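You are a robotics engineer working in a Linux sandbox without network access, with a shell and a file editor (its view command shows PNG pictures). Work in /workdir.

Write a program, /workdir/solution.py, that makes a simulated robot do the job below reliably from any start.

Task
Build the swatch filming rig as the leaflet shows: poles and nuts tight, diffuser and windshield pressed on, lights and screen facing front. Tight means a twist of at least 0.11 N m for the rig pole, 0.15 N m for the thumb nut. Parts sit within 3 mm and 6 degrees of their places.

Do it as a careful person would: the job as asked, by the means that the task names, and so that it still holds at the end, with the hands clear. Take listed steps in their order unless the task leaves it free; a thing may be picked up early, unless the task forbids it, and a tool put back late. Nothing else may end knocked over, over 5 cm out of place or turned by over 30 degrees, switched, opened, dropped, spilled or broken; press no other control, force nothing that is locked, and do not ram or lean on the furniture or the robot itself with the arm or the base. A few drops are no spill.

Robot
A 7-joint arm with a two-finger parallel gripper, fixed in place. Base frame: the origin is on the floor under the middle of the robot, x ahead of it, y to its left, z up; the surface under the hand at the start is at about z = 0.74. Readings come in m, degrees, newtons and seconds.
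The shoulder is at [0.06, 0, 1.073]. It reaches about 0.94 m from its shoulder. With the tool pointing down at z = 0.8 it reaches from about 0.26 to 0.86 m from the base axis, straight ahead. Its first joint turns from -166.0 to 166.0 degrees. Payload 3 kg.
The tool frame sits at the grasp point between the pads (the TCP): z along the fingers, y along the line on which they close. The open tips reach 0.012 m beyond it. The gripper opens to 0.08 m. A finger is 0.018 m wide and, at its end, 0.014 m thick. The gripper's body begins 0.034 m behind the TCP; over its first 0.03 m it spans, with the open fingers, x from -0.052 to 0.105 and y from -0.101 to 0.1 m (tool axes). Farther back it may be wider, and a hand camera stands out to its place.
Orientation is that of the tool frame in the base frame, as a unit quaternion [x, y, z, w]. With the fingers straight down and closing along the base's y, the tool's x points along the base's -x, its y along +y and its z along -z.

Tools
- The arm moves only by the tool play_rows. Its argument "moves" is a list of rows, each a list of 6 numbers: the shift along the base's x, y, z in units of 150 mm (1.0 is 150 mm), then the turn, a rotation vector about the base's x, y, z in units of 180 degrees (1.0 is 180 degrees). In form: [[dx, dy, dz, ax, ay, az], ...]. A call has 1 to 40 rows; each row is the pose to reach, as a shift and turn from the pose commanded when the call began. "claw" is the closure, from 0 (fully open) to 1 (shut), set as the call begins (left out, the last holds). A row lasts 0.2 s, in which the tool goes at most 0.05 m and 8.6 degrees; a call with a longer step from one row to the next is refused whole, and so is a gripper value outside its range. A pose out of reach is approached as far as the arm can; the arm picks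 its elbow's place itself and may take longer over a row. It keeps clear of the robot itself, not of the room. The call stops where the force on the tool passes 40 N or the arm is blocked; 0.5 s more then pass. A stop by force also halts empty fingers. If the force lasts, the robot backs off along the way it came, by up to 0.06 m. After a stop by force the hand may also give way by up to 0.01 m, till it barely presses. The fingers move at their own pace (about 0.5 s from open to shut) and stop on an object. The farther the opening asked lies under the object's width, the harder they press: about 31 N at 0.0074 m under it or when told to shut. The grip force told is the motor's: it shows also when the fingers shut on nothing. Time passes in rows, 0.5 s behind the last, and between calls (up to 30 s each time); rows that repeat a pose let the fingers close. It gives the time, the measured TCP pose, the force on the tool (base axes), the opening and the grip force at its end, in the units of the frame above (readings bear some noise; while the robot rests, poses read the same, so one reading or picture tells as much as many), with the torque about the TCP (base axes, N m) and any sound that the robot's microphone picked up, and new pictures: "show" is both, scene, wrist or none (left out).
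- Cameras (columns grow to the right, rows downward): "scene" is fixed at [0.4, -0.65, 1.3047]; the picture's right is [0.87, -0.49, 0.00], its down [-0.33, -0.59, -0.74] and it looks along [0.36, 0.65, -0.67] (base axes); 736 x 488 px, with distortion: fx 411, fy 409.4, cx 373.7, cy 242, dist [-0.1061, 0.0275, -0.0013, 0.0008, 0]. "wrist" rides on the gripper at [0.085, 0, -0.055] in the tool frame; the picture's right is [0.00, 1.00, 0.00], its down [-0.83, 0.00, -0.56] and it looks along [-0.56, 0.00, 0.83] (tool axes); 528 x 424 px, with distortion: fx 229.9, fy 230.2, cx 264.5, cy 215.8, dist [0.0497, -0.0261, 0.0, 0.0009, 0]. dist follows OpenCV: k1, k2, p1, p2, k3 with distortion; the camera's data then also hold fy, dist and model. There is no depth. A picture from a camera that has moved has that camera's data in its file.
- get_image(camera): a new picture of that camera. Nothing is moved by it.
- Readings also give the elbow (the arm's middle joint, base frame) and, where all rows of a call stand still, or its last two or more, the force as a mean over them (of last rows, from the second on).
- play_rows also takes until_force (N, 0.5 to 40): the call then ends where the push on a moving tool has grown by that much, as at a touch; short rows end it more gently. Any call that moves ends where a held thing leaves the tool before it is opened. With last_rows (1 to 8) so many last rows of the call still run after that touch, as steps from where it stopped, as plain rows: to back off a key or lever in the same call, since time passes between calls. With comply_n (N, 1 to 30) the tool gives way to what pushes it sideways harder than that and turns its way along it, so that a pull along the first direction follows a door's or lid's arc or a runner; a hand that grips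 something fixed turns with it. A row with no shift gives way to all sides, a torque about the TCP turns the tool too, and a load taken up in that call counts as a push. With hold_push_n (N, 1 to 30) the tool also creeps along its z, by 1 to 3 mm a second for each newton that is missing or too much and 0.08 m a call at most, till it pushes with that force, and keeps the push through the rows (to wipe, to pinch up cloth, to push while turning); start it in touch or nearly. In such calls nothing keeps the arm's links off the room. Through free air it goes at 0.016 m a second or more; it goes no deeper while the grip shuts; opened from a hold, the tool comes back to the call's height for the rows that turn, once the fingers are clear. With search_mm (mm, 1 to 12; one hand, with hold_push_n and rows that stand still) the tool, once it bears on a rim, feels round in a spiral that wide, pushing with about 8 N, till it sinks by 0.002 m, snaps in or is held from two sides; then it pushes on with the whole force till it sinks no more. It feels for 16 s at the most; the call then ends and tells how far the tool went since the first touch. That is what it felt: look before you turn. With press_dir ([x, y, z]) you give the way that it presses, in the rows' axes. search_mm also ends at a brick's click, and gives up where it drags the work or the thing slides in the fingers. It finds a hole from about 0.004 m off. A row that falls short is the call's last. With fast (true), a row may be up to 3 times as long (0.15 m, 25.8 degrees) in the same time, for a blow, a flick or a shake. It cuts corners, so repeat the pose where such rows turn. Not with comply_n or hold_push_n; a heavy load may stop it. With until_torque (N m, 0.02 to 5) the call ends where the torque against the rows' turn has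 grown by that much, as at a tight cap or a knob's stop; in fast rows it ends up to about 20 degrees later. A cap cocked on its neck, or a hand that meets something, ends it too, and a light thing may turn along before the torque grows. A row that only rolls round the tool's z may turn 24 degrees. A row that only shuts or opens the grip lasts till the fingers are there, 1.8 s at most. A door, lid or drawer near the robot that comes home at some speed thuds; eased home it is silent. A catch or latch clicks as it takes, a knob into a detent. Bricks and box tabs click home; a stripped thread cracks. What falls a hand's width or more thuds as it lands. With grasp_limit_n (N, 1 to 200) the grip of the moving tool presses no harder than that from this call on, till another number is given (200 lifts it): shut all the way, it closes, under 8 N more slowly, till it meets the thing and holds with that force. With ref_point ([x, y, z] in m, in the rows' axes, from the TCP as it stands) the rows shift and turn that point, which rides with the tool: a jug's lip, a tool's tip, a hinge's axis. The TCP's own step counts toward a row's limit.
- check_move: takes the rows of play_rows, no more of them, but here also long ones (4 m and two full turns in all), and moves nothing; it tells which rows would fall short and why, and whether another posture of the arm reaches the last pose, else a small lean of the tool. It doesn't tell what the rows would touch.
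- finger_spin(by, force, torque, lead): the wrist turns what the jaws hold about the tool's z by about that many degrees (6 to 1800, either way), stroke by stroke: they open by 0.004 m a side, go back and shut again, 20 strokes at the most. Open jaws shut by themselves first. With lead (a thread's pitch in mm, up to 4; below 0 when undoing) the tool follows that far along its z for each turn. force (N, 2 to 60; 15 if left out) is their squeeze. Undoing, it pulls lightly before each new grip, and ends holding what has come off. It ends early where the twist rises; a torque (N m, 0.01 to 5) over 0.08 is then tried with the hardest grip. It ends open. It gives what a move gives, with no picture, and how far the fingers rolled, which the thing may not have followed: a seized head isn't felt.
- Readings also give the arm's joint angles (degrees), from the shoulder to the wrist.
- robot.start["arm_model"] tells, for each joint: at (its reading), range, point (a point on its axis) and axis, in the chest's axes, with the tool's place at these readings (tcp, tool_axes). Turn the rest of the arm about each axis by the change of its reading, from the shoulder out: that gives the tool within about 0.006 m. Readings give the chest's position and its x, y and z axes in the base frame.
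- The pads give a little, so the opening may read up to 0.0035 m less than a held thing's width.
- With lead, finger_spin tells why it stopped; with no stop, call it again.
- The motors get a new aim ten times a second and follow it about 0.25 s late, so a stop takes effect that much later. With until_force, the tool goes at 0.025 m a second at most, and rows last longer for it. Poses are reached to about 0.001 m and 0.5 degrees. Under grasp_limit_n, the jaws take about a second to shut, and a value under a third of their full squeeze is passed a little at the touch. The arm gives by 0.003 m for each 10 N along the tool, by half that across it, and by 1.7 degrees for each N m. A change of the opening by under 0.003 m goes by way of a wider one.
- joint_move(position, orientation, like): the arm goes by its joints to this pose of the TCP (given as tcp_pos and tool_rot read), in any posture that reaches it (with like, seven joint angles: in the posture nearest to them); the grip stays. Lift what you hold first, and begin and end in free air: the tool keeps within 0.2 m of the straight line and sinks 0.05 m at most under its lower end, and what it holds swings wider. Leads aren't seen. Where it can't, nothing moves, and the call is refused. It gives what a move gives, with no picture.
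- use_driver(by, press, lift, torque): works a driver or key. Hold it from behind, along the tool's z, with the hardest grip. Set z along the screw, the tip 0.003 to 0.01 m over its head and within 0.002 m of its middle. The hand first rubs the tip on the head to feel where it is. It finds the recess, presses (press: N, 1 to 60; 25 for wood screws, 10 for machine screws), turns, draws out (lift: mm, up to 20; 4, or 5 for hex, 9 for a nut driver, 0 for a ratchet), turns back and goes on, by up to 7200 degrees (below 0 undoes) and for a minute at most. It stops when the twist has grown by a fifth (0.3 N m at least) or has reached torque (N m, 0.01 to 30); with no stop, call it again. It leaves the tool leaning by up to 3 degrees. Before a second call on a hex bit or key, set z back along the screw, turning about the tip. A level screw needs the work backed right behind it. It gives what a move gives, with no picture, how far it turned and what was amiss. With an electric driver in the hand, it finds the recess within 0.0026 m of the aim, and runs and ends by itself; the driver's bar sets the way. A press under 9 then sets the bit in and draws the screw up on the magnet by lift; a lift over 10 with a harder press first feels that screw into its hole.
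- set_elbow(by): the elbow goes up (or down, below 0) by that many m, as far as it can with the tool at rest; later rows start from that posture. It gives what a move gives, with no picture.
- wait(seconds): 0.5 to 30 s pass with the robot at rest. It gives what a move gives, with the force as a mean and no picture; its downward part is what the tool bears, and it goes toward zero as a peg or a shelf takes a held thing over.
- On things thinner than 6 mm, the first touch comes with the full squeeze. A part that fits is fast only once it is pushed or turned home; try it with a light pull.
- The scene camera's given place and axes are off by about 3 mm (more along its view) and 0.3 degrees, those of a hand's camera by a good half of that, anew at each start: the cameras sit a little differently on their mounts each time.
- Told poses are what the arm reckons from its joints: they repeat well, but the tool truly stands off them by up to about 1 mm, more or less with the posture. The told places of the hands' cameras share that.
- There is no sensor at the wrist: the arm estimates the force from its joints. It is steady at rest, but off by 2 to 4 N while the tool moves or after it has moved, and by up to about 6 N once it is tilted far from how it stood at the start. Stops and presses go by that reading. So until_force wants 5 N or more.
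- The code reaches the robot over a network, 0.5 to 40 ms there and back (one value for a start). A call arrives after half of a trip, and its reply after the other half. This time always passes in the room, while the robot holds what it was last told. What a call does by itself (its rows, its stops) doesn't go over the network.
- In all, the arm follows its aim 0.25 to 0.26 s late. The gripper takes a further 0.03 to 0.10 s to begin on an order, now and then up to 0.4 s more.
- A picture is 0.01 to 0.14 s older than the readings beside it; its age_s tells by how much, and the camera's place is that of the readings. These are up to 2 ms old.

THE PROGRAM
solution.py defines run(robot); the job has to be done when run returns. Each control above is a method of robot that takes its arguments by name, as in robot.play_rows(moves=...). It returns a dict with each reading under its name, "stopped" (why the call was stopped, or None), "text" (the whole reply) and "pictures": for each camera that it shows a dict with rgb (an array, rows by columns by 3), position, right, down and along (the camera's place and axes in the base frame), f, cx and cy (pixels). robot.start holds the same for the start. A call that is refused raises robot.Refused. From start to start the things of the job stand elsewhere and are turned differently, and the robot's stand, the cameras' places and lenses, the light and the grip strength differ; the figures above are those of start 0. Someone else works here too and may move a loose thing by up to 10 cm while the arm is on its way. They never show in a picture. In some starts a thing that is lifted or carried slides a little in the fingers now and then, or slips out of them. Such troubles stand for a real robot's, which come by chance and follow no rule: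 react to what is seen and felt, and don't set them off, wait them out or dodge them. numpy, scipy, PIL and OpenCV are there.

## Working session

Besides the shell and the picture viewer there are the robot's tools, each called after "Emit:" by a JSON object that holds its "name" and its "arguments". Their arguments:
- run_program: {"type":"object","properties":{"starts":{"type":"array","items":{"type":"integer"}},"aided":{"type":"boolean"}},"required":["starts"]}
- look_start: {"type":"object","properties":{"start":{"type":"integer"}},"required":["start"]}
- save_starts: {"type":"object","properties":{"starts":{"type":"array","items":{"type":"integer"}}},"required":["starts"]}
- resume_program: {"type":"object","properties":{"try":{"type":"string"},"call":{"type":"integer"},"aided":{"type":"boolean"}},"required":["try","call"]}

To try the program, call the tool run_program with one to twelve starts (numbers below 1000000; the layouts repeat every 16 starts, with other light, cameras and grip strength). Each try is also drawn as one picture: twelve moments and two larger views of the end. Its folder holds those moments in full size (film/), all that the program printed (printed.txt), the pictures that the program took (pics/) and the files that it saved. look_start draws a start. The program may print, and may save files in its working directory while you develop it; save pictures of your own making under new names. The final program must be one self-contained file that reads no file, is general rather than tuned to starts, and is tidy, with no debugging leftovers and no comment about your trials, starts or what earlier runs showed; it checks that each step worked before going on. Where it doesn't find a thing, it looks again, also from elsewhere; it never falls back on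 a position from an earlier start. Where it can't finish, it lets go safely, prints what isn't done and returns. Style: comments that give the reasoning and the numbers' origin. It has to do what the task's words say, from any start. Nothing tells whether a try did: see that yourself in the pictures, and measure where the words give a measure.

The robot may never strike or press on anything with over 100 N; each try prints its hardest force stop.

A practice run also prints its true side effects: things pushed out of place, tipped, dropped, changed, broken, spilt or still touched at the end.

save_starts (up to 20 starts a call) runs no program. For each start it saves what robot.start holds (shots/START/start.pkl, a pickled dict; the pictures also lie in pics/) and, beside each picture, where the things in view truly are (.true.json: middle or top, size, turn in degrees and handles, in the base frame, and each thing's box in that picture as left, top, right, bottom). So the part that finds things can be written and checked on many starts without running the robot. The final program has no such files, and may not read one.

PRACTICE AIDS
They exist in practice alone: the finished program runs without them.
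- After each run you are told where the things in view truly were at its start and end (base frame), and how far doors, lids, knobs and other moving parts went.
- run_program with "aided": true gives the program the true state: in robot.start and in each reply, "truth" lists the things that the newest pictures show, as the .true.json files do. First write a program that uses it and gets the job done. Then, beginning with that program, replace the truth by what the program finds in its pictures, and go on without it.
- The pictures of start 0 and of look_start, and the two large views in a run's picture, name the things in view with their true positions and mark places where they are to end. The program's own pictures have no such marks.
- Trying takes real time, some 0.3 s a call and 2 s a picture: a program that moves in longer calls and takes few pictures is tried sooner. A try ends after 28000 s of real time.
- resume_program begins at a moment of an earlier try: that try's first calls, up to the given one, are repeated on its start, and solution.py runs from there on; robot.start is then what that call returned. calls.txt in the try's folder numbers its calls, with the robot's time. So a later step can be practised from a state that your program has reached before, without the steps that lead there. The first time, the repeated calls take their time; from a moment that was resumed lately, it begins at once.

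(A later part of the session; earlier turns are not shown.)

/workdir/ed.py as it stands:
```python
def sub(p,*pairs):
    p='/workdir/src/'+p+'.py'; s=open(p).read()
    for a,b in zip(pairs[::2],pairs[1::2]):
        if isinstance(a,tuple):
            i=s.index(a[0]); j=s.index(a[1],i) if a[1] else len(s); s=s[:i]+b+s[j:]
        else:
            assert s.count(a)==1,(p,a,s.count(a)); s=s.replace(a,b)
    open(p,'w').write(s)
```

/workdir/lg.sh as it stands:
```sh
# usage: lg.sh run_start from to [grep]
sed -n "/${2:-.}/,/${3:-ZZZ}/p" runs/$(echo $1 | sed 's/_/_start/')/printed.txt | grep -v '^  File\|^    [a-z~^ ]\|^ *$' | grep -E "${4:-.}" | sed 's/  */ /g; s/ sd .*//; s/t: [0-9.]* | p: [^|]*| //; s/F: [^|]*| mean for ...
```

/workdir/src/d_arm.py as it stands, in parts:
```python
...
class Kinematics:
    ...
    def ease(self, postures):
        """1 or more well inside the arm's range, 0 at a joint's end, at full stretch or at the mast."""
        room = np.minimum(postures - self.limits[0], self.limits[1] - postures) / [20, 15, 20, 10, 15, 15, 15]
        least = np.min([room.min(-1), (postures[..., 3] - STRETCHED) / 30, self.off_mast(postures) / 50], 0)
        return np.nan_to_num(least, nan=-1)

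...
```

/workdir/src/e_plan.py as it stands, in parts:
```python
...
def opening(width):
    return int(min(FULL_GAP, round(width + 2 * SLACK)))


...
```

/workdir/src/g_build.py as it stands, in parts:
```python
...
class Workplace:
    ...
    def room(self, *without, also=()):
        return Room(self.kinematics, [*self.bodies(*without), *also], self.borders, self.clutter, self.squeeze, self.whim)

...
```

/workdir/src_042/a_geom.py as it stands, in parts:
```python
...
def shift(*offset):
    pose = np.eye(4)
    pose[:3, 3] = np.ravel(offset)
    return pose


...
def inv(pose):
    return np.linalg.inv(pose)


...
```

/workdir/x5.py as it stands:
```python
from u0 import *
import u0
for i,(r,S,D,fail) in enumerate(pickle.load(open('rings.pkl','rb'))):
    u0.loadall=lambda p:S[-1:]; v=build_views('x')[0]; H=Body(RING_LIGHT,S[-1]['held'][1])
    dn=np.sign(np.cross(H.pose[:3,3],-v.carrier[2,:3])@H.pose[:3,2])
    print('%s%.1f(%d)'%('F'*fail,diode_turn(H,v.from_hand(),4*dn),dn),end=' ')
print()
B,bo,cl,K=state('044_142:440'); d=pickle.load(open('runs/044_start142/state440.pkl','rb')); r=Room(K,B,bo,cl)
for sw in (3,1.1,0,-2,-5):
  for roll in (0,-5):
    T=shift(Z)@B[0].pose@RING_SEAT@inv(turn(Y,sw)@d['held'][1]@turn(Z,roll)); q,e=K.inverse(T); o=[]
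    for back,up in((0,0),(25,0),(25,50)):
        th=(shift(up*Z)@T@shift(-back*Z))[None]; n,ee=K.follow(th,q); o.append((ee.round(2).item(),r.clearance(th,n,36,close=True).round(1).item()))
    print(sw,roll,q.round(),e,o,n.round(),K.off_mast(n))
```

```bash
cd /workdir && sed -n 286,480p src/g_build.py
```

```text
            turnable, propped = yaw_sector(part.shape, part.pose[2, :3]) > 90, askew(part.pose) > 0.002
            fit([part], views, (3, 3, 0.4 + propped, 2 * propped, 2 * propped, 4 * turnable), self.bodies())

        views, foreseen = [], self.look()
        foreseen.carrier, foreseen.covers = tool(BACK_OFF), [Body(hand_in_view(round(arm.gap)), tool(BACK_OFF))]
        measure(self.look_again(part, [foreseen]))
        arm.stay(gap=plan.gap)
        self.travel(tool(BACK_OFF, 50), plan.posture)
        measure(self.look())
        self.move(tool(BACK_OFF), 17)
        measure(self.look())
        arm.move(tool(), 4, until_force=8)
        try:
            self.check(norm(difference(arm.pose, tool())[0]) < 2.5)
            measure(self.look())
        except Trouble:
            self.back_off()
            raise
        arm.move(tool())

    def back_off(self):
        """Draws the fingers back and lifts them; returns the pictures from on the way."""
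        self.arm.move(self.arm.aim @ shift(-BACK_OFF * Z), 13)
        views = [self.look()]
        self.arm.move_by(50 * Z)
        return views + [self.look()]

    def let_go(self):
        self.held = None
        self.arm.stay(gap=opening(self.width))
        return self.back_off()

    def shove(self, body, plan):
        arm = self.arm
        self.approach(body, plan)
        before = body.middle
        if carry(arm.pose, 12 * Z)[2] > body.points[:, 2].max() + 3:
            # The arm gives, so that 3 mm beyond the touch it presses with about 7 N.
            arm.move_by(-10 * Z, 1.2, until_force=6)
            arm.move_by(-3 * Z)
        start = arm.aim
        # The heavy foot judders, which stops the arm; fingers that rise as they go don't add to its weight.
        rise = 12 * (body.shape is FOOT) * Z
        for _ in range(4):
            if arm.move(shift(plan.way + rise) @ start, 1.5, until_force=30):
                break
        body.pose = shift(difference(start, arm.pose)[0] * (X + Y) - 7 * unit(plan.way)) @ body.pose
        arm.move_by(-5 * unit(plan.way))
        self.back_off()
        self.rig_views = []
        self.take_stock(body.middle)
        if any(other.shape is body.shape and norm(other.middle - before) < 3 for other in self.bodies()):
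            raise Trouble(f"the {body.shape.name} didn't give way")

    def pick(self, part, plan):
        arm, self.width = self.arm, plan.gap - 2 * SLACK
        self.approach(part, plan)
        if part.points[:, 2].max() < TABLE + 6:
            # The tips only get hold of so low an edge if they are right down on the table.
            arm.move_by(-4 * Z, 0.8, until_force=5)
        for _ in range(3):
            # A stop by force halts the fingers too.
            if arm.stay(2, gap=0, grasp_limit_n=60):
                break
        if not max(plan.width - GIVE, 1.2) < arm.gap < plan.width + 3.5:
            gap = arm.gap
            self.let_go()
            raise Trouble(f"the fingers shut to {gap:.1f} mm on the {part.shape.name}")
        # The pads centre and align the part; it keeps only its errors within their plane.
        error = inv(arm.pose) @ part.pose @ plan.tool
        self.held = Body(part.shape, shift(error[:3, 3] * (X + Z)) @ turn(rotvec(error) * Y) @ inv(plan.grasp))
        self.width = max(plan.width, arm.gap)
        self.loose.remove(part)
        self.hand_views, arm.snapped = [self.look()], False
        self.move(shift(35 * Z) @ arm.aim, 9)
        if part.shape is MICROPHONE:
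            self.measure_held([self.look()])

    def measure_held(self, views):
        """Finds how the held part sits in the hand; returns whether it has slid."""
        held, earlier = self.held, self.hand_views
        if held.shape is FILTER and abs(held.pose[1, 1]) > 0.9:
            return False        # seen edge on, it is a mere line however it sits
        downs = [-view.carrier[2, :3] for view in (earlier[0], views[0])]
        slide = slide_in_hand(held, earlier[0].from_hand(), [view.from_hand() for view in views],
                              downs[:1 + (angle(*downs) > 20)])
        self.hand_views = earlier + views if slide is None else views
        if slide is not None:
            held.pose = slide @ held.pose
        if held.shape is MICROPHONE:
            upper = Body(Shape(*MICROPHONE.solids[1:]), held.pose)
            views = [view.from_hand() for view in self.hand_views]
            fit([upper], views, (1, 0.5, 1, 0.2, 1, 0.2))
            held.pose = held.pose @ turn(Z, peg_turn(upper, views))
            self.note("peg", Body(MICROPHONE, self.arm.pose @ held.pose))
        if held.shape is RING_LIGHT and abs(held.middle[1]) > 20:
            # Held by its wall it may roll down between the pads, which shifts the unseen peg by 2.6 mm a degree.
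            downhill = np.sign(np.cross(held.pose[:3, 3], downs[1]) @ held.pose[:3, 2])
            roll = diode_turn(held, views[-1].from_hand(), 4 * downhill)
            held.pose = held.pose @ turn(Z, roll)
            return slide is not None or abs(roll) > 1.5
        return slide is not None

    def aim_at(self, goal):
        """Of the turns in which the held part fits its goal, the handiest: its cost, pose and the arm's posture."""
        goals = goal @ self.held.shape.alike
        # It may sit 1 mm deeper in the hand than planned, and is then let go that much higher.
        costs, postures = self.room().costs(shift(Z) @ goals @ inv(self.held.pose), opening(self.width))
        # A first stroke with the whole of the wrist's roll before it gets a thread well started.
        costs += postures[:, 6] / 2000
        return costs.min(), goals[costs.argmin()], postures[costs.argmin()]

    def bring(self, goal, out, height):
        """Carries the held part to a height off its goal; returns the goal as turned, and the last pictures."""
        for _ in range(4):
            cost, goal, posture = self.aim_at(goal)
            if np.isinf(cost):
                raise Trouble(f"the {self.held.shape.name} can't be placed as it is held")
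            # The last stretch is straight; it is cut short where the arm's reach ends.
            stretch = np.array([shift((height + by) * out) @ goal @ inv(self.held.pose) for by in range(35, -1, -5)])
            first = stretch[np.minimum(self.kinematics.follow(stretch, posture)[1], 0.25).argmax()]
            self.travel(first, posture)
            views = [self.look()]
            self.arm.move(stretch[-1], 5, until_force=8)
            self.check()
            views.append(self.look())
            if not self.measure_held(views):
                return goal, views
            self.arm.move(first, 9)
        raise Trouble(f"the {self.held.shape.name} keeps sliding in the fingers")

    def measure_rig(self):
        """Brings the whole rig into line with the pictures taken since it was last touched."""
        self.move_rig(shift(*self.foot.pose[:2, 3], TABLE) @ turn(Z, bearing(self.foot.pose[:3, 0])))
        fit(list(self.rig.values()), self.rig_views, (3, 3, 0.4, 0, 0, 2), self.bodies())

    def goal_of(self, step):
        # The diffuser is brought before the ring light, clear of the groove.
        return self.foot.pose @ step.seat @ shift(8 * (step.kind is DIFFUSER) * Z)

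    def put_on(self, step):
        """Takes the held part to its seat on the rig, fastens it and checks that it stays there."""
        out = -self.foot.pose[:3, 1] if step.kind is DIFFUSER else Z
        goal, views = self.bring(self.goal_of(step), out, step.entry + 12)
        seat = inv(self.foot.pose) @ goal
        self.confirm(self.foot, views[0])
        self.rig_views += views
        self.measure_rig()
        guides = [self.rig[name] for name in step.guides]
        fit(guides, self.rig_views, (0.5, 0.5, 0.1, 0, 0, 0.5), self.bodies(), widths=(1.5, 1.2, 1))
        goal = guides[0].pose @ inv(self.seats[step.guides[0]]) @ seat
        if step.kind is DIFFUSER:
            return self.hang_diffuser(goal)
        try:
            self.insert(step, goal)
        except Trouble:
            self.arm.move_by((step.entry + 15) * Z, 4)
            raise
        if step.torque:
            self.screw(step, goal)
        self.rig_views = self.let_go()
        self.rig[step.name], self.seats[step.name] = Body(step.kind, goal), seat
        self.rig_views.append(self.look_again(self.rig[step.name], self.rig_views))
        if step.torque:
            foot = Body(FOOT, self.foot.pose)
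            settle([foot], self.rig_views, self.bodies(self.foot))
            self.move_rig(foot.pose)
        self.measure_rig()
        self.note("left", goal)
        if self.lean_on_rig(step.name, self.rig_views).any():
            raise Trouble(f"the {step.name} has come to lean")

    def insert(self, step, goal):
        """Lowers the held part into its seat, or onto the start of its thread."""
        arm, seated = self.arm, goal @ inv(self.held.pose)

        def lower(force):
            arm.move_by((seated[2, 3] - 6 - arm.aim[2, 3]) * Z, 1.2, until_force=force)
            self.check()
            self.note("down", goal)
            return (arm.pose @ self.held.pose - goal)[2, 3]

        # A part that lands on the rim or jams is tried again a little to the side; sliding it would drag the rig.
        rim_height, tries = step.entry, [(*peck, 0) for peck in PECKS]
        if step.kind is MICROPHONE:
            # Its peg goes in if it is turned right to about 7 degrees.
            tries[7:7] = [(0, 0, twist) for twist in (17, -17, 25, -25)]
            tries[1:1] = [(0, 0, twist) for twist in (8, -8)]
        jams, unseen_slide = [], 0 if step.kind is RING_LIGHT else min(step.entry - 4, 14)
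        for radius, direction, twist in tries:
            aside = radius * turn(Z, direction)[:3, :3] @ np.cross(Z, seated[:3, 1])
            # The first try feels its way from where the part is, as that may hang lower than it is thought to.
            over = rim_height + 2.5 if radius or twist else (arm.aim - seated)[2, 3]
            arm.move_by((seated[2, 3] + over - arm.aim[2, 3]) * Z, 4)
            self.move(nudged(seated, aside + over * Z, twist * Z, goal[:3, 3]), 4)
```

```bash
cd /workdir && cat src/e_plan.py
```

```text
# ----------------------------------------------------------------------------- planning

SLACK = 6.0         # room between each open finger and the part
BACK_OFF = 25.0     # the last stretch of an approach runs along the fingers
AMPLE = 25.0        # more clearance than this earns nothing
AWKWARD = 3.0       # a pick that costs more than this has little room or is near a joint's end
REGRASP = 3.0       # the cost of having to take hold of a part once more
LOW = 40.0          # things lower than this pass under the hand's body, and don't topple if shoved
CHANCE = np.random.default_rng(0)

Grasps = namedtuple("Grasps", "poses width cost")
# What to do next with a part. tool: the hand's pose in the part's frame when it comes to it with
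# that gap. Then it either shoves the part a way, or holds it at grasp and takes it to the rig,
# or to a target on the table if there is one.
Plan = namedtuple("Plan", "cost tool gap posture way grasp width target", defaults=[np.inf] + [None] * 7)


def opening(width):
    return int(min(FULL_GAP, round(width + 2 * SLACK)))


@functools.cache
def grasps_of(kind):
    """Tool poses in a part's frame: every grip from all round its closing axis, at several depths."""
    pad = np.array([(x, 0, z) for x in spread(-8, 8, 2) for z in spread(-5, 11, 2)])
    found = []
    for grip in kind.grips:
        sides = [side for across in (Z, np.cross(Z, grip.axis)) for side in (across, -across)]
        poses = []
        for tilt, anchor in itertools.product(np.arange(0, 360, 7.5), grip.anchors):
            ahead = turn(grip.axis, tilt)[:3, 2]
            lifts = [0 * Z] + [by * up for up in sides if dot(up, ahead) < -0.55 for by in (3, 6, 9, 10.5, 12)]
            for lift, closing in itertools.product(lifts, (grip.axis, -grip.axis)):
                poses.append(shift(anchor + lift - 3 * ahead))
                poses[-1][:3, :3] = np.stack([np.cross(closing, ahead), closing, ahead], 1)
        poses = np.array(poses)
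        hand = hand_shape(round(grip.width))
        poses = poses[gaps_to(poses, hand.bounds[2:], kind.points).min(1) > 1.9]
        poses = poses[carry_each(poses, hand.corners[:16])[:, 2].min(1) > kind.sunk]
        pressed = [kind.distance(carry_each(poses, pad + side * (grip.width / 2 - 1.2) * Y).transpose(0, 2, 1)) < 0
                   for side in (-1, 1)]
        cover = np.min(np.sum(pressed, 2), 0)
        cover = cover / cover.max()
        found += [(pose, grip.width, grip.cost + kind.dislike(pose) + 3 * (1 - share) ** 2)
                  for pose, share in zip(poses, cover) if share > 0.25]
    return Grasps(*map(np.array, zip(*found)))


def above_table(poses, gap):
    return (poses[..., 2, :3] @ hand_shape(gap).corners.T).min(-1) + poses[..., 2, 3] > TABLE + 1.2


def grasps_on_table(kind, up):
    """Which of a part's grasps are level and clear of the table while it has the given axis up."""
    poses = kind.resting(up) @ kind.alike[:, None] @ grasps_of(kind).poses
    return ((np.abs(poses[..., 2, 1]) < 0.05) & above_table(poses, 0)).any(0)


def gaps_to(poses, bounds, points):
    """How far the points keep from each of the boxes that ride on each pose (up to a few cm)."""
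    gaps = np.full((len(poses), len(bounds)), 2 * AMPLE, np.float32)
    middles, halves = bounds.mean(1).astype(np.float32), (bounds[:, 1] - bounds[:, 0]).astype(np.float32) / 2
    points = points.astype(np.float32)
    for first in range(0, len(poses), 24):
        part = poses[first:first + 24]
        back = inv(part).astype(np.float32)
        centres, extents = carry_each(part, middles), np.abs(part[:, :3, :3]) @ halves.T + AMPLE + 6
        lows, highs = (centres - extents).min(0).T, (centres + extents).max(0).T
        for k, (middle, half) in enumerate(zip(middles, halves)):
            near = points[((points > lows[k]) & (points < highs[k])).all(1)]
            if len(near):
                excess = np.abs(carry_each(back, near) - middle[:, None]) - half[:, None]
                gaps[first:first + 24, k] = outside(excess.transpose(0, 2, 1)).min(1)
    return gaps


def thinned(points, step):
    return points[np.unique((points // step).astype(int), axis=0, return_index=True)[1]]


def contortion(postures):
    """The cost of an elbow swung aside or a twisted forearm, from which the arm gets away only by wide swings."""
    return (postures[:, 2] / 60) ** 2 + (postures[:, 2] / 75) ** 6 + (postures[:, 4] / 115) ** 4


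class Room:
    """What the arm has to keep clear of: the table, the bodies on it and the walls.

    squeeze: by how much the usual safety margins are cut, for a tight spot. whim: a direction that the
    hand had better not face, so that what has failed isn't tried in just the same way again.
    """

    def __init__(self, kinematics, bodies, borders, clutter=np.zeros((0, 3)), squeeze=0, whim=0 * Z):
        # Any border of the table is taken for a wall, unless the robot stands beyond it.
        self.kinematics, self.borders, self.squeeze, self.whim = kinematics, borders, squeeze, whim
        self.walls = [(normal, offset) for normal, offset in borders if offset > 0]
        points = np.concatenate([body.points for body in bodies] + [clutter])
        self.points = thinned(points[np.argsort(-points[:, 2])], 5)

    def box_gaps(self, poses, shape):
        corners = carry_each(poses, shape.corners).reshape(len(poses), 3, -1, 8)
        gaps = gaps_to(poses, shape.bounds, self.points)
        for normal, offset in self.walls:
            gaps = np.minimum(gaps, offset - np.einsum("c,ncbk->nbk", normal, corners).max(2))
        return gaps, corners[:, 2].min(2) - TABLE

    def clearance(self, poses, postures, gap, held=None, close=False):
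        """The room to spare about hand and arm, after allowing for how well each bit is known."""
        gaps, heights = self.box_gaps(poses, hand_shape(gap))
        spare = [np.minimum(gaps, heights)[:, :4].min(1) - 1.2, gaps[:, 4:].min(1) - 6, 2.5 * heights[:, 4:].min(1) - 10]
        if close:
            # In close work the fingers are near what was measured, so less will do, and least under their tips.
            spare[:1] = 25 * spare[0], 3 * gaps_to(shift(8 * Z) @ poses, hand_shape(gap).bounds[:4], self.points).min(1) - 4
        centres, radii = self.kinematics.balls(postures)
        high = self.points[self.points[:, 2] > (centres[..., 2] - radii).min() - AMPLE]
        if len(high):
            spare.append((KDTree(high).query(centres, distance_upper_bound=100)[0] - radii).min(1))
        spare += [(offset - centres @ normal - radii).min(1) for normal, offset in [(-Z, -TABLE), *self.walls]]
        spare.append(self.kinematics.off_mast(postures) + 15)
        if held is not None:
            spare.append(np.min(self.box_gaps(poses @ held.pose, held.shape), (0, 2)) - 2)
        return np.minimum(np.min(spare, 0) + self.squeeze, AMPLE)

    def in_free_air(self, poses, postures):
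        return np.all([self.clearance(poses, postures, gap) >= AMPLE for gap in (0, FULL_GAP)], 0)

    def costs(self, poses, gap):
        """How awkward it is to open or shut the fingers at each pose, and the postures for it."""
        costs, postures = np.full(len(poses), np.inf), np.zeros((len(poses), 7))
        tilt = angle(poses[:, :3, 2], -Z)
        left = np.flatnonzero((tilt < 95) & above_table(poses, gap))
        if len(left):
            postures[left], ease = self.kinematics.inverse(poses[left])
            left, ease = left[ease > 0.2], ease[ease > 0.2]
        spare = np.full(len(left), AMPLE)
        for back, up in ((0, 0), (BACK_OFF, 0), (BACK_OFF, 50)):
            if len(left):
                there = shift(up * Z) @ poses[left] @ shift(-back * Z)
                near, easy = self.kinematics.follow(there, postures[left])
                ease, spare = np.minimum(ease, easy), np.minimum(spare, self.clearance(there, near, gap, close=True))
                keep = (ease > 0.2) & (spare > 0)
                left, ease, spare = left[keep], ease[keep], spare[keep]
        if len(left):
            camera_low = np.maximum(-poses[left, 2, 0], 0)
            costs[left] = (4 * (1 - np.minimum(ease, 1)) ** 2 + 4 * (1 - spare / AMPLE) ** 3 + 6 * np.exp(-spare / 3)
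                           + 0.5 * (tilt[left] / 45) ** 2 + camera_low + contortion(postures[left]))
        unwelcome = poses[:, :3, 0] @ self.whim
        return costs + np.maximum(unwelcome, -0.7 * unwelcome), postures

    def grasp_costs(self, kind, pose, loose, upright=False, span=0, wanted=True):
        """For each grasp of a part at a pose: its cost, and the best tool pose and posture among those alike."""
        grasps = grasps_of(kind)
        poses = pose @ kind.alike[:, None] @ grasps.poses
        costs, postures = np.full(poses.shape[:2], np.inf), np.zeros(poses.shape[:2] + (7,))
        usable = (np.abs(poses[..., 2, 1]) * loose < 0.05 + askew(pose)) & wanted
        if upright:
            usable &= (poses[..., 2, 2] < -0.999) & (norm(grasps.poses[:, :2, 3]) < 0.1)
        for width in set(grasps.width):
            chosen = usable & (grasps.width == width)
            costs[chosen], postures[chosen] = self.costs(poses[chosen], opening(max(width, span)))
        # A part that is held far from its middle may swivel between the pads.
        costs += np.abs(np.cross(poses[..., :3, 3] - carry(pose, kind.middle), poses[..., :3, 1])[..., 2]) / 60
        best = costs.argmin(0), np.arange(costs.shape[1])
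        return costs[best] + grasps.cost / 2, poses[best], postures[best]

    def headroom(self, spots):
        """How far it is from each spot to the nearest thing that isn't low."""
        return KDTree(self.points[self.points[:, 2] > TABLE + LOW, :2]).query(spots[..., :2])[0]

    def free_spots(self, radius, count=3):
        """Roomy places on the table at a handy distance, the best first."""
        spots = np.mgrid[-200:900:20, -900:900:20].reshape(2, -1).T.astype(float)
        distance = norm(spots - self.kinematics.shoulder[:2])
        free = KDTree(self.points[:, :2]).query(spots)[0]
        inside = np.min([offset - spots @ normal[:2] for normal, offset in self.borders], 0)
        worth = np.minimum(free, radius + 40) + np.minimum(self.headroom(spots), 190) / 2 - np.abs(distance - 560) / 3
        worth += np.minimum(inside, 130)
        worth[(inside < radius + 25) | (free < 0.6 * radius + 15) | (free > 200) | (distance < 360)] = -np.inf
        chosen = []
        while len(chosen) < count and np.isfinite(worth.max()):
            chosen.append(spots[worth.argmax()])
            worth[norm(spots - chosen[-1]) < 110] = -np.inf
        return chosen

    def viewpoint(self, target, views, others):
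        """The tool pose and posture from which a look at some points adds most to the given views."""
        last, middle = views[-1], target.mean(0)
        eye = carry(inv(last.carrier), last.eye)
        sideways = unit(np.cross(middle - self.kinematics.shoulder, Z))
        poses = np.array([
            shift(middle - distance * (turn(Z, yaw) @ turn(Y, elevation))[:3, 0]) @ turn(sideways, outward)
            @ turn(Z, yaw + askew) @ turn(Y, min(elevation - 45, 0)) @ DOWN @ shift(-eye)
            for distance, elevation, yaw, askew, outward
            in itertools.product((150, 200, 260, 340), (35, 55), range(0, 360, 20), (-25, 0, 25), (0, 25))])

        def knowledge(eyes):
            # Left and right edges check each other, so a picture tells most about the sideways direction.
            level = unit(np.cross(eyes - middle, Z))
            axes = np.stack([level, np.cross(level, unit(eyes - middle)) / 2.5], 2)
            return axes @ axes.transpose(0, 2, 1) / (100 + norm(eyes - middle))[:, None, None] ** 2

        eyes = carry_each(poses, eye[None])[..., 0]
        known = knowledge(np.array([view.eye for view in views])).sum(0)
        shown = last.sees(carry(last.carrier, carry_each(inv(poses), target).transpose(0, 2, 1)), margin=15).mean(1)
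        costs = np.log(np.einsum("nii->n", inv(known + knowledge(eyes))[:, :2, :2])) + 4 * (1 - shown)
        postures, ease = self.kinematics.inverse(poses)
        costs += 2 * (1 - np.minimum(ease, 1)) ** 2 + np.abs(postures[:, 4]) / 200 + contortion(postures)
        costs += poses[:, :3, 0] @ self.whim / 4
        best = np.inf, None
        for k in np.argsort(costs):
            if costs[k] < best[0] and ease[k] > 0.2 and self.in_free_air(poses[[k]], postures[[k]])[0]:
                hidden = np.any([other.blocks(eyes[k], target + 5 * unit(eyes[k] - target), 0) for other in others], 0)
                best = min(best, (costs[k] + 4 * hidden.mean(), k))
        return None if best[1] is None else (poses[best[1]], postures[best[1]])

    def route(self, start, start_posture, end, end_posture, gap, held=None):
        """The lowest clear way between two poses, as (pose, posture) stops for moves by the joints."""
        def raised(pose, posture, level):
            inward = unit((self.kinematics.shoulder - pose[:3, 3]) * (X + Y))
            poses = np.array([shift((level - pose[2, 3]) * Z + by * inward) @ pose for by in (0, 30, 60, 100, -50)])
            postures, ease = self.kinematics.follow(poses, posture)
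            return [(p, q) for p, q, e in zip(poses, postures, ease) if e > 0.15 and level > pose[2, 3] + 10][:1]

        def strayed(posture):
            """Up to three stops, each the nearest to the free air overhead of some picked at random about the last."""
            overhead = (start[:3, 3] + end[:3, 3] + self.kinematics.shoulder) / 3 * (X + Y) + (TABLE + 560) * Z
            for _ in range(CHANCE.integers(4)):
                postures = np.clip(posture + CHANCE.uniform(-25, 25, (20, 7)), *self.kinematics.limits + [[10], [-10]])
                postures[:, 3] = np.clip(postures[:, 3], 60, 155)
                poses = self.kinematics.forward(postures)[0]
                best = norm(poses[:, :3, 3] - overhead).argmin()
                posture = postures[best]
                yield poses[best], posture

        def ways():
            for level in np.arange(min(start[2, 3], end[2, 3]), TABLE + 560, 40):
                yield *raised(start, start_posture, level), *raised(end, end_posture, level)
            # Near a joint's end the hand can't rise as it stands; then stops are picked at random.
            for _ in range(200 * bool(best[0] < -8)):
                yield *strayed(start_posture), *reversed([*strayed(end_posture)])

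        best = -np.inf, None
        for way in ways():
            stops = [(start, start_posture), *way, (end, end_posture)]
            path = np.concatenate([np.linspace(a, b, 2 + int(np.abs((b - a) / [1, 1, 2, 1, 3, 3, 6]).max() / 1.2))
                                   for (_, a), (_, b) in zip(stops, stops[1:])])
            poses = self.kinematics.forward(path)[0]
            spare = self.clearance(poses, path, gap, held)
            # Near its ends a way can't have more room than the ends have.
            wanted = np.min([np.full(len(path), AMPLE - 5)] + [
                spare[k] - 3 + 0.15 * norm(poses[:, :3, 3] - poses[k, :3, 3]) for k in (0, -1)], 0)
            margin = (spare - wanted).min()
            if margin >= 0:
                return stops[1:]
            if margin > best[0] and spare.min() > min(spare[0], spare[-1], 3) - 3:
                best = margin, stops[1:]
        return best[1]


def cheapest(plans):
    return min(plans, key=lambda plan: plan.cost, default=Plan())


def plan_transfer(room, part, goal, upright, spots=None):
    """The first move on the cheapest way to a goal.

    The way leads over the table if no grasp suits both ends, or if spots are given for that.
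    """
    kind, grasps = part.shape, grasps_of(part.shape)
    place = room.grasp_costs(kind, goal, False, upright)[0]
    picks = [(0, *room.grasp_costs(kind, part.pose, True))]
    if picks[0][1].min() > AWKWARD:
        picks += [(span, *room.grasp_costs(kind, part.pose @ by, True, span=span)) for by, span in kind.rough]
    easiest = min(pick[1].min() for pick in picks)

    def transfers(onward, target):
        for (nudge, _), (span, costs, poses, postures) in zip([(np.eye(4), 0), *kind.rough], picks):
            # The fingers turn a part more surely by its flat sides than by its ends.
            costs = costs + onward + bool(span) * np.where(grasps.width > grasps.width.min(), 5, 1)
            k = costs.argmin()
            yield Plan(costs[k], inv(part.pose) @ poses[k], opening(max(grasps.width[k], span)), postures[k], None,
                       inv(part.pose @ nudge) @ poses[k], grasps.width[k], target)

    best, stages = next(transfers(place, None)) if spots is None else Plan(), []
    spots = room.free_spots(kind.radius) if spots is None else spots
    # The axis that is up as the part is let go, and as it is taken again. One that has fallen over may have to
    # be turned round as it lies; so near the table the hand can't tip it fully, and lets it fall the rest.
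    now, ways = part.pose[2, :3].round(), [(up, up, 1.5) for up in kind.steady]
    if now[2] < 1:
        ways += [(unit(up + np.tan(np.radians(by)) * side), up, 1.5) for up, by, side in kind.tips if up[2] > now[2]]
        ways += [(now, now, 2 * REGRASP)] * all((now != up).any() for up in kind.steady)
    for spot, (left, up, reluctance) in itertools.product(spots, ways):
        if best.cost <= easiest + place.min() + REGRASP + reluctance + len(stages) / 8:
            continue
        # Only those grasps are worked out that lead here, or on from here.
        come = [grasps_on_table(kind, other) for _, other, _ in ways if (other != up).any()]
        come += [costs < min(costs.min() + 2, np.sort(costs)[60]) if (up == now).all() else costs < np.inf
                 for _, costs, _, _ in picks]
        go = [place < np.inf] + [grasps_on_table(kind, other) for other, rest, _ in ways if (rest != up).any()]
        for yaw in range(0, 360 // (len(kind.alike) if abs(left[2]) == 1 else 1), 30):
            pose, rest = (shift(*spot, 0) @ turn(Z, yaw) @ kind.resting(axis) for axis in (left, up))
            if room.box_gaps(pose[None], kind)[0].min() > 12:
                stages.append((pose, room.grasp_costs(kind, pose, True, wanted=np.any(come, 0))[0],
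                               room.grasp_costs(kind, rest, True, wanted=np.any(go, 0))[0]))
        # What it costs to get the part to its goal from each grasp, with one more change of grip each round.
        to_go = place
        for _ in range(3):
            options = [(leave + REGRASP + (take + to_go).min(), pose) for pose, leave, take in stages]
            to_go = np.min([place] + [onward for onward, _ in options], 0)
        best = cheapest([best] + [plan for option in options for plan in transfers(*option)])
    if easiest > AWKWARD + REGRASP and part.points[:, 2].max() < TABLE + LOW:
        def cost_at(pose):
            # Even where it still can't be gripped, it is better off farther from the tall things.
            gain = np.diff([room.headroom(carry(at, kind.middle)) for at in (part.pose, pose)])[0]
            return min(room.grasp_costs(kind, pose, True)[0].min(), 40 - gain / 5 if gain > 5 else np.inf)

        shove = plan_shove(room, part, cost_at, 80)
        best = cheapest([best, shove._replace(cost=shove.cost + REGRASP + place.min())])
    return best


def plan_shove(room, body, cost_at, farthest):
    """The best way to shove a body along the table, given the cost of working with it at a pose."""
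    def room_at(way):
        return Body(body.shape, shift(way) @ body.pose).distance(room.points).min()

    points, up, plans = body.points - body.middle, body.pose[2, :3], []
    height = float(np.ptp(points[:, 2]))
    for by in range(0, 360, 90 if yaw_sector(body.shape, up) else 30):
        # Two fingers apart, square to a face, keep the body from turning.
        yaw = turn(Z, bearing(body.pose[:3, np.abs(up).argmin()]) + by)
        ahead, across = yaw[:3, :2].T
        gap = int(min(FULL_GAP, 0.4 * np.ptp(points @ across)))
        face = body.middle * (X + Y) + (points @ ahead).min() * ahead + (TABLE + 7) * Z
        # Where no finger fits behind the bar, or a part lies too flat for them, they rest on its top and drag it.
        leads = [5, 7, 10, 14] * (height > 8) + [-17] * (body.shape is BAR or height < 12)
        leads, leans, flips = np.array(list(itertools.product(leads, range(-30, 21, 10), (0, 180)))).T
        poses = np.array([shift(face - (9 + lead) * ahead + (lead < 0) * (height - 1) * Z)
                          @ yaw @ turn(Y, lean) @ turn(Z, flip) @ DOWN @ shift(-12 * Z)
                          for lead, lean, flip in zip(leads, leans, flips)])
        costs, postures = Room(room.kinematics, [body], room.borders, room.points, room.squeeze).costs(poses, gap)
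        for length in range(10, farthest + 1, 10):
            way = length * ahead
            if np.isinf(costs.min()) or room_at(way) < min(room_at(0 * way), 3 + length / 6) or not within(
                    room.borders, body.points + way, 10).all():
                break
            both = np.maximum(costs, room.costs(shift(way) @ poses, gap)[0]) + np.where(leads < 0, 4, leads / 100)
            k = both.argmin()
            plans.append(Plan(both[k] + length / 50 + cost_at(shift(way) @ body.pose), inv(body.pose) @ poses[k], gap,
                              postures[k], way + max(leads[k], 2) * ahead))
    return cheapest(plans)
```

```bash
cd /workdir && grep -n "def diode_turn" -A32 src/c_view.py; grep -n "print(" src/[a-g]_*.py; cat u0.py
```

```text
204:def diode_turn(ring, view, expected):
205-    """By how much the ring light is turned about its axis, as its 36 diodes show; every other one is redder."""
206-    angles, turns = np.arange(0, 360, 0.5), expected + spread(-10, 10, 0.1)
207-    points = carry(ring.pose, np.array([50 * turn(Z, by)[:3, 0] for by in angles]) + (RING_FACE + 1) * Z)
208-    seen = view.sees(points) & ~ring.blocks(view.eye, points, 0)
209-    if seen.mean() < 0.25:
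210-        return 0.0
211-    tint, phases = view.sample(points[seen], view.tone)[:, 1:], np.radians(angles[seen] - turns[:, None])
212-    colour, red = (values - values.mean() for values in (norm(tint), tint[:, 0]))
213-    return turns[(np.cos(36 * phases) @ colour - np.cos(18 * phases) @ red).argmax()]
214-
215-
216-def calibrate(bodies, views, widths=(5, 3, 2, 1.5, 1.0, 1.0)):
217-    """Corrects the camera's mount, in place, so that resting bodies agree between the views."""
218-    mount = views[0].mount.error
219-    for width in widths:
220-        size = 6 + 6 * len(bodies)
221-        stiffness = 1 / np.array([2, 2, 3, 0.2, 0.2, 0.2] + [50, 50, 0.5, 0.1, 0.1, 20] * len(bodies)) ** 2
222-        moved = np.zeros(size)
223-        moved[:6] = np.r_[mount[:3, 3], rotvec(mount)]
224-        normal, pull = np.diag(stiffness), np.zeros(size)
225-        for k, body in enumerate(bodies, 1):
226-            moved[6 * k + 2:6 * k + 5] = body.pose[2, 3] - TABLE, *np.degrees(np.cross(Z, body.pose[:3, 2]))[:2]
227-            for view in views:
228-                edges = Edges(body, [view], bodies, np.ceil(2 * width) + 2)
229-                if edges.count:
230-                    offset, weight = edges.pulls(width)
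231-                    levers = np.zeros((edges.count, size))
232-                    levers[:, :6] = -edges.levers(view.eye, view.pose[:3, :3])
233-                    levers[:, 6 * k:6 * k + 6] = edges.levers(body.middle)
234-                    normal += levers.T * weight @ levers
235-                    pull += levers.T @ (weight * offset)
236-        step = np.linalg.solve(normal, pull - stiffness * moved).reshape(-1, 2, 3)
src/f_find.py:176:    print("label", shown(part.pose), shown(part.pose @ shift(2 * kind.middle[2] * Z) @ turn(X, 180)))
src/f_find.py:269:    print("   slide", kind.name, "%.2f %.2f / %.2f %.2f way %.1f" % (worth(before, [first]), worth(now, [first]), worth(before), worth(now), way(now)), (now @ inv(before))[:3, 3].round(1), rotvec(now @ inv(before)).round(1))
src/g_build.py:729:                print(f"Trying again: {trouble}.")
src/g_build.py:753:        print("All parts are on the rig.")
src/g_build.py:756:        print(f"Stopping, as {trouble}. Not done: {left}.")
src/g_build.py:759:        print(f"Not done: the {name} wasn't felt to come tight.")
from devlib import *; import time,os
from mont import mont,up
PARTS=['a_geom','b_parts','c_view','d_arm','e_plan']+(['f_find'] if os.path.exists('src/f_find.py') else [])
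G=load(*PARTS); globals().update(G)
np.set_printoptions(precision=2,suppress=True,linewidth=200)
KINDS={k.name:k for k in G.values() if isinstance(k,Kind)}
SHAPES={n:k for n,k in G.items() if isinstance(k,Shape) and n.isupper()}
NAME={id(k):n for n,k in SHAPES.items()}
W2=pickle.load(open('worlds2.pkl','rb'))
def world(i): return [Body(SHAPES[n],p) for n,p in W2[i%16][0]]
def survey(st,cal=True):
    S=loadall(SURV[st]); V=[]; m=None
    for c in S:
        if c['tag']=='scene': v=View(c,Mount(c,np.eye(4)),np.eye(4))
        else:
            T=told_pose(dict(tcp_pos=c['tcp'],tool_rot=c['rot'])); m=m or Mount(c,T); v=View(c,m,T,[Body(hand_in_view(80),T)])
        v.tag=c['tag']; v.truth=c['truth']; V.append(v)
    if cal:
        p=f'/tmp/mount{st}.npy'
        if os.path.exists(p): m.error[:]=np.load(p)
        else: calibrate([b for b in world(st) if b.shape is FOOT],[v for v in V if v.tag in('high','low')]); np.save(p,m.error)
    return V
def build_views(run):
    out=[]
    for c in loadall(f'runs/{run.replace("_","_start")}/shots.pkl'):
        m=Mount(c,c['tool']); m.told=c['mount']
        cov=[Body(hand_in_view(round(c['gap'])),c['tool'])]+([Body(SHAPES[c['held'][0]],c['tool']@c['held'][1])] if c['held'] else [])
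        v=View(c,m,c['tool'],cov); v.n=c['n']; v.truth=c['truth']; v.bodies=[Body(SHAPES[n],p) for n,p in c['bodies']]; v.held=c['held'] and cov[1]; out.append(v)
    return out
def face(v,pose,o,ex,ey,xr,yr,s=6,grid=10,gamma=.6):
    A,B=np.meshgrid(np.arange(xr[0],xr[1],1/s),np.arange(yr[1],yr[0],-1/s))
    P=carry(pose,np.array(o)+A[...,None]*ex+B[...,None]*ey)
    im=(np.clip(cv2.remap(v.rgb,v.project(P),None,cv2.INTER_CUBIC)*.85,0,1)**gamma*255).astype(np.uint8)
    for x in range(int(np.ceil(xr[0]/grid))*grid,xr[1],grid):
        for y in range(int(np.ceil(yr[0]/grid))*grid,yr[1],grid): cv2.drawMarker(im,(int((x-xr[0])*s),int((yr[1]-y)*s)),(0,255,0),0,4)
        cv2.putText(im,str(x),(int((x-xr[0])*s)-8,12),0,0.35,(0,255,255))
    for y in range(int(np.ceil(yr[0]/grid))*grid,yr[1],grid): cv2.putText(im,str(y),(0,int((yr[1]-y)*s)+4),0,0.35,(0,255,255))
    return im
def plan_view(B,bo=(),cl=np.zeros((0,3)),c=None,half=560,s=0.6,label=''):
    c=[b for b in B if b.shape is FOOT][0].middle if c is None else c; n=int(2*half*s); im=np.full((n,n,3),255,np.uint8)
    def px(P): return np.c_[(c[1]-P[:,1]+half)*s,(c[0]-P[:,0]+half)*s].astype(int)
    def put(P,f):
        P=P[np.argsort(P[:,2])]
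        for p,z in zip(px(P),P[:,2]): cv2.circle(im,(int(p[0]),int(p[1])),1,f(min((z-740)/160,1)),-1)
    put(np.concatenate([b.points for b in B]),lambda h:(int(170-170*h),int(170-170*h),int(170+85*h)))
    put(cl,lambda h:(255,int(200-200*h),0)); put(np.array([[60,0,900.]]),lambda h:(0,160,0))
    for nn,o in bo:
        p=px(np.array([nn*o+k*2000*np.cross(Z,nn) for k in(-1,1)])); cv2.line(im,tuple(map(int,p[0])),tuple(map(int,p[1])),(0,160,0))
    cv2.putText(im,label,(4,16),0,.6,(0,0,0)); return im
def state(p):
    d=pickle.load(open('runs/'+p.replace('_','_start').replace(':','/state')+'.pkl','rb')); e=lambda x:Body(SHAPES[x[0]],x[1])
    K=Kinematics.__new__(Kinematics); K.__dict__=d['kin']
    return [e(x) for x in [*d['rig'].values(),*d['loose'],*d['fix']]],d['borders'],d['clutter'],K
import glob
def last_state(i):
    r=sorted(glob.glob(f'runs/02[78]_start{48+i}'))[-1]; n=min(int(p.split('state')[1][:-4]) for p in glob.glob(r+'/state*.pkl') if not pickle.load(open(p,'rb'))['held'])
    return state(r[5:].replace('_start','_')+f':{n}')
def built(i,upto):
    B,bo,cl,K=last_state(i); foot=B[0]
    for s in STEPS[:upto]:
        c=[b for b in B if b.shape is s.kind and not hasattr(b,'done')]
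        if not c: c=[Body(s.kind,None)]; B+=c
        c[0].pose=foot.pose@s.seat; c[0].done=1
    return B,bo,cl,K
```

```bash
cd /workdir && cat > e1.py <<'E'
from ed import sub
sub('e_plan','def costs(self, poses, gap):','def costs(self, poses, gap, least_ease=0.2):',
 'left, ease = left[ease > 0.2], ease[ease > 0.2]','left, ease = left[ease > least_ease], ease[ease > least_ease]',
 'keep = (ease > 0.2) & (spare > 0)','keep = (ease > least_ease) & (spare > 0)')
sub('g_build','''        # It may sit 1 mm deeper in the hand than planned, and is then let go that much higher.
        costs, postures = self.room().costs(shift(Z) @ goals @ inv(self.held.pose), opening(self.width))''',
'''        # It never sits in the hand just as planned, so it may be let go 1 mm higher and nearer a joint's end.
        costs, postures = self.room().costs(shift(Z) @ goals @ inv(self.held.pose), opening(self.width), least_ease=0.1)''',
'4 * downhill','6 * downhill')
E
PYTHONPATH=. python3 e1.py; sed -i 's/4\*dn/6*dn/' x5.py; python3 x5.py | head -1; sh lg.sh 044_142 "" "" "." 200 | tail -60
```

```text
-0.1(1) -0.9(-1) 0.0(1) -0.3(-1) -0.9(1) 0.0(1) -0.6(-1) 0.3(1) 0.5(-1) 0.3(1) -0.6(-1) -0.3(1) -0.4(1) -0.2(1) 0.2(1) -0.1(-1) 0.0(-1) -0.1(1) 0.1(-1) 0.3(1) F-10.5(-1) 0.1(-1) -0.2(-1) -0.2(1) -0.2(-1) 0.2(-1) 0.1(1) 0.8(1) F-4.6(-1) F3.2(1) F-4.0(-1) 14.3(1) F1.8(1) -0.3(1) 0.1(1) -0.3(1) -0.5(-1) 0.2(-1) F2.1(-1) -0.2(-1) 
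 on rig 707 right pole [0.43] 2
 on rig 707 cross bar [0.45] 3
 on rig 707 left nut [0.59] 1
 on rig 707 right nut [0.61] 3
 on rig 707 fill light [0.53] 3
 on rig 707 microphone [0.55] 1
 on rig 707 colour filter [0.48] 1
 on rig 707 windshield [0.8] 2
 on rig 707 ring light [0.71 0.39 0.25 0.11 0.16] 2
STEP shutter remote 707 1673.8 06:32:59
 pick shutter remote 707 cost 10.9 tilt 37 gap 42 [ 0. 8. 49.] [-45. 73. 2. 57. 12. 13. -18.] None False
 confirm 713 *remot=60
 fit REMOTE 1 1 [-0.48 0.19 -0.02 0. 0. -0.88]
 confirm 716 *remot=53
 fit REMOTE 1 2 [ 0.15 0.37 -0.22 -0. 0. 0.06]
 confirm 718 *remot=56
 fit REMOTE 1 3 [ 0.09 0.32 0.01 -0. 0. 0.23]
 confirm 720 *remot=43
 fit REMOTE 1 4 [ 0.13 0.09 0.03 -0. 0. 0.02]
 slide shutter remote 0.40 0.27 / 0.40 0.60 way 3.4 [-1. 0. 2.5] [-0. 4.9 0. ]
 slide shutter remote 0.59 0.59 / 0.62 0.62 way 1.3 [-1. 0. 0.8] [-0. 1.1 0. ]
 confirm 737 *foot=60
 fit FOOT 13 2 [ 0.39 0.47 0.11 -0. -0. 0.09]
 fit FOOT 1 2 [ 0.05 0.04 -0. -0. -0. 0. ]
 down 740 [-0.2 -0.11 1.55] [-0.27 -0.15 -0.25] F: [1.7, 0.6, 3.0] | gap: 0.0289 | row 26: FORCE r
 down 741 [-0.4 -0.11 1.55] [-0.27 -0.15 -0.25] F: [1.9, 1.0, 1.8] | gap: 0.0289 | row 4: FORCE
 fit FOOT 14 3 [ 0.29 -0.08 0.37 -0. -0. -0.01]
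 on rig 751 shutter remote [0.58] 3
STEP phone 751 1751.9 06:34:40
 pick phone 751 cost 7.3 tilt 22 gap 80 [ 0. -1. 128.] [ 17. 18. -0. 125. -6. 59. -190.] None False
 confirm 756 *phone=62
 fit PHONE 1 1 [-0.63 0.83 0.03 -0. 0. 0.93]
 confirm 759 *phone=61
 fit PHONE 1 2 [ 0.36 -0.43 -0.1 0. -0. -0.22]
 confirm 761 *phone=66
 fit PHONE 1 3 [ 0.03 -0.04 0.01 0. -0. 0.01]
 confirm 763 *phone=71
 fit PHONE 1 4 [ 0.11 -0.06 0.11 0. -0. -0.05]
 slide phone 0.78 0.77 / 0.73 0.75 way 0.6 [-0.3 0. -0.2] [0. 0.3 0. ]
 confirm 774 *foot=54
 fit FOOT 14 5 [-0.1 -0.23 0.25 -0. -0. 0.12]
 fit FOOT 1 5 [ 0.21 -0.11 -0.03 0. -0. -0.08]
 down 777 [ 6.98 -9.27 1.07] [ 1.25 -0.73 -0.47] F: [4.8, 5.8, -5.0] | gap: 0.0738 | row 30: FORCE r
 down 778 [ 7.26 -9.12 1.08] [ 1.18 -0.95 -0.46] F: [-1.7, 1.8, -2.3] | gap: 0.0738 | row 1: FORCE
 fit FOOT 15 3 [ 0.01 -0.76 0.22 -0. -0. 0.2 ]
 on rig 787 phone [0.58 0.2 0.17] 3
 on rig 793 battery pack [0.52] 3
 on rig 793 left pole [0.62] 3
 on rig 793 right pole [0.46] 3
 on rig 793 cross bar [0.58] 3
 on rig 793 left nut [0.6] 3
 on rig 793 right nut [0.72] 3
 on rig 793 fill light [0.36] 3
 on rig 793 microphone [0.52] 3
 on rig 793 colour filter [0.73] 3
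 on rig 793 windshield [0.7] 3
 on rig 793 ring light [0.62 0.22 0.28 0.19 0.15] 3
 on rig 793 shutter remote [0.65] 3
 on rig 793 phone [0.58 0.2 0.17] 3
DONE 795 06:36:51
```

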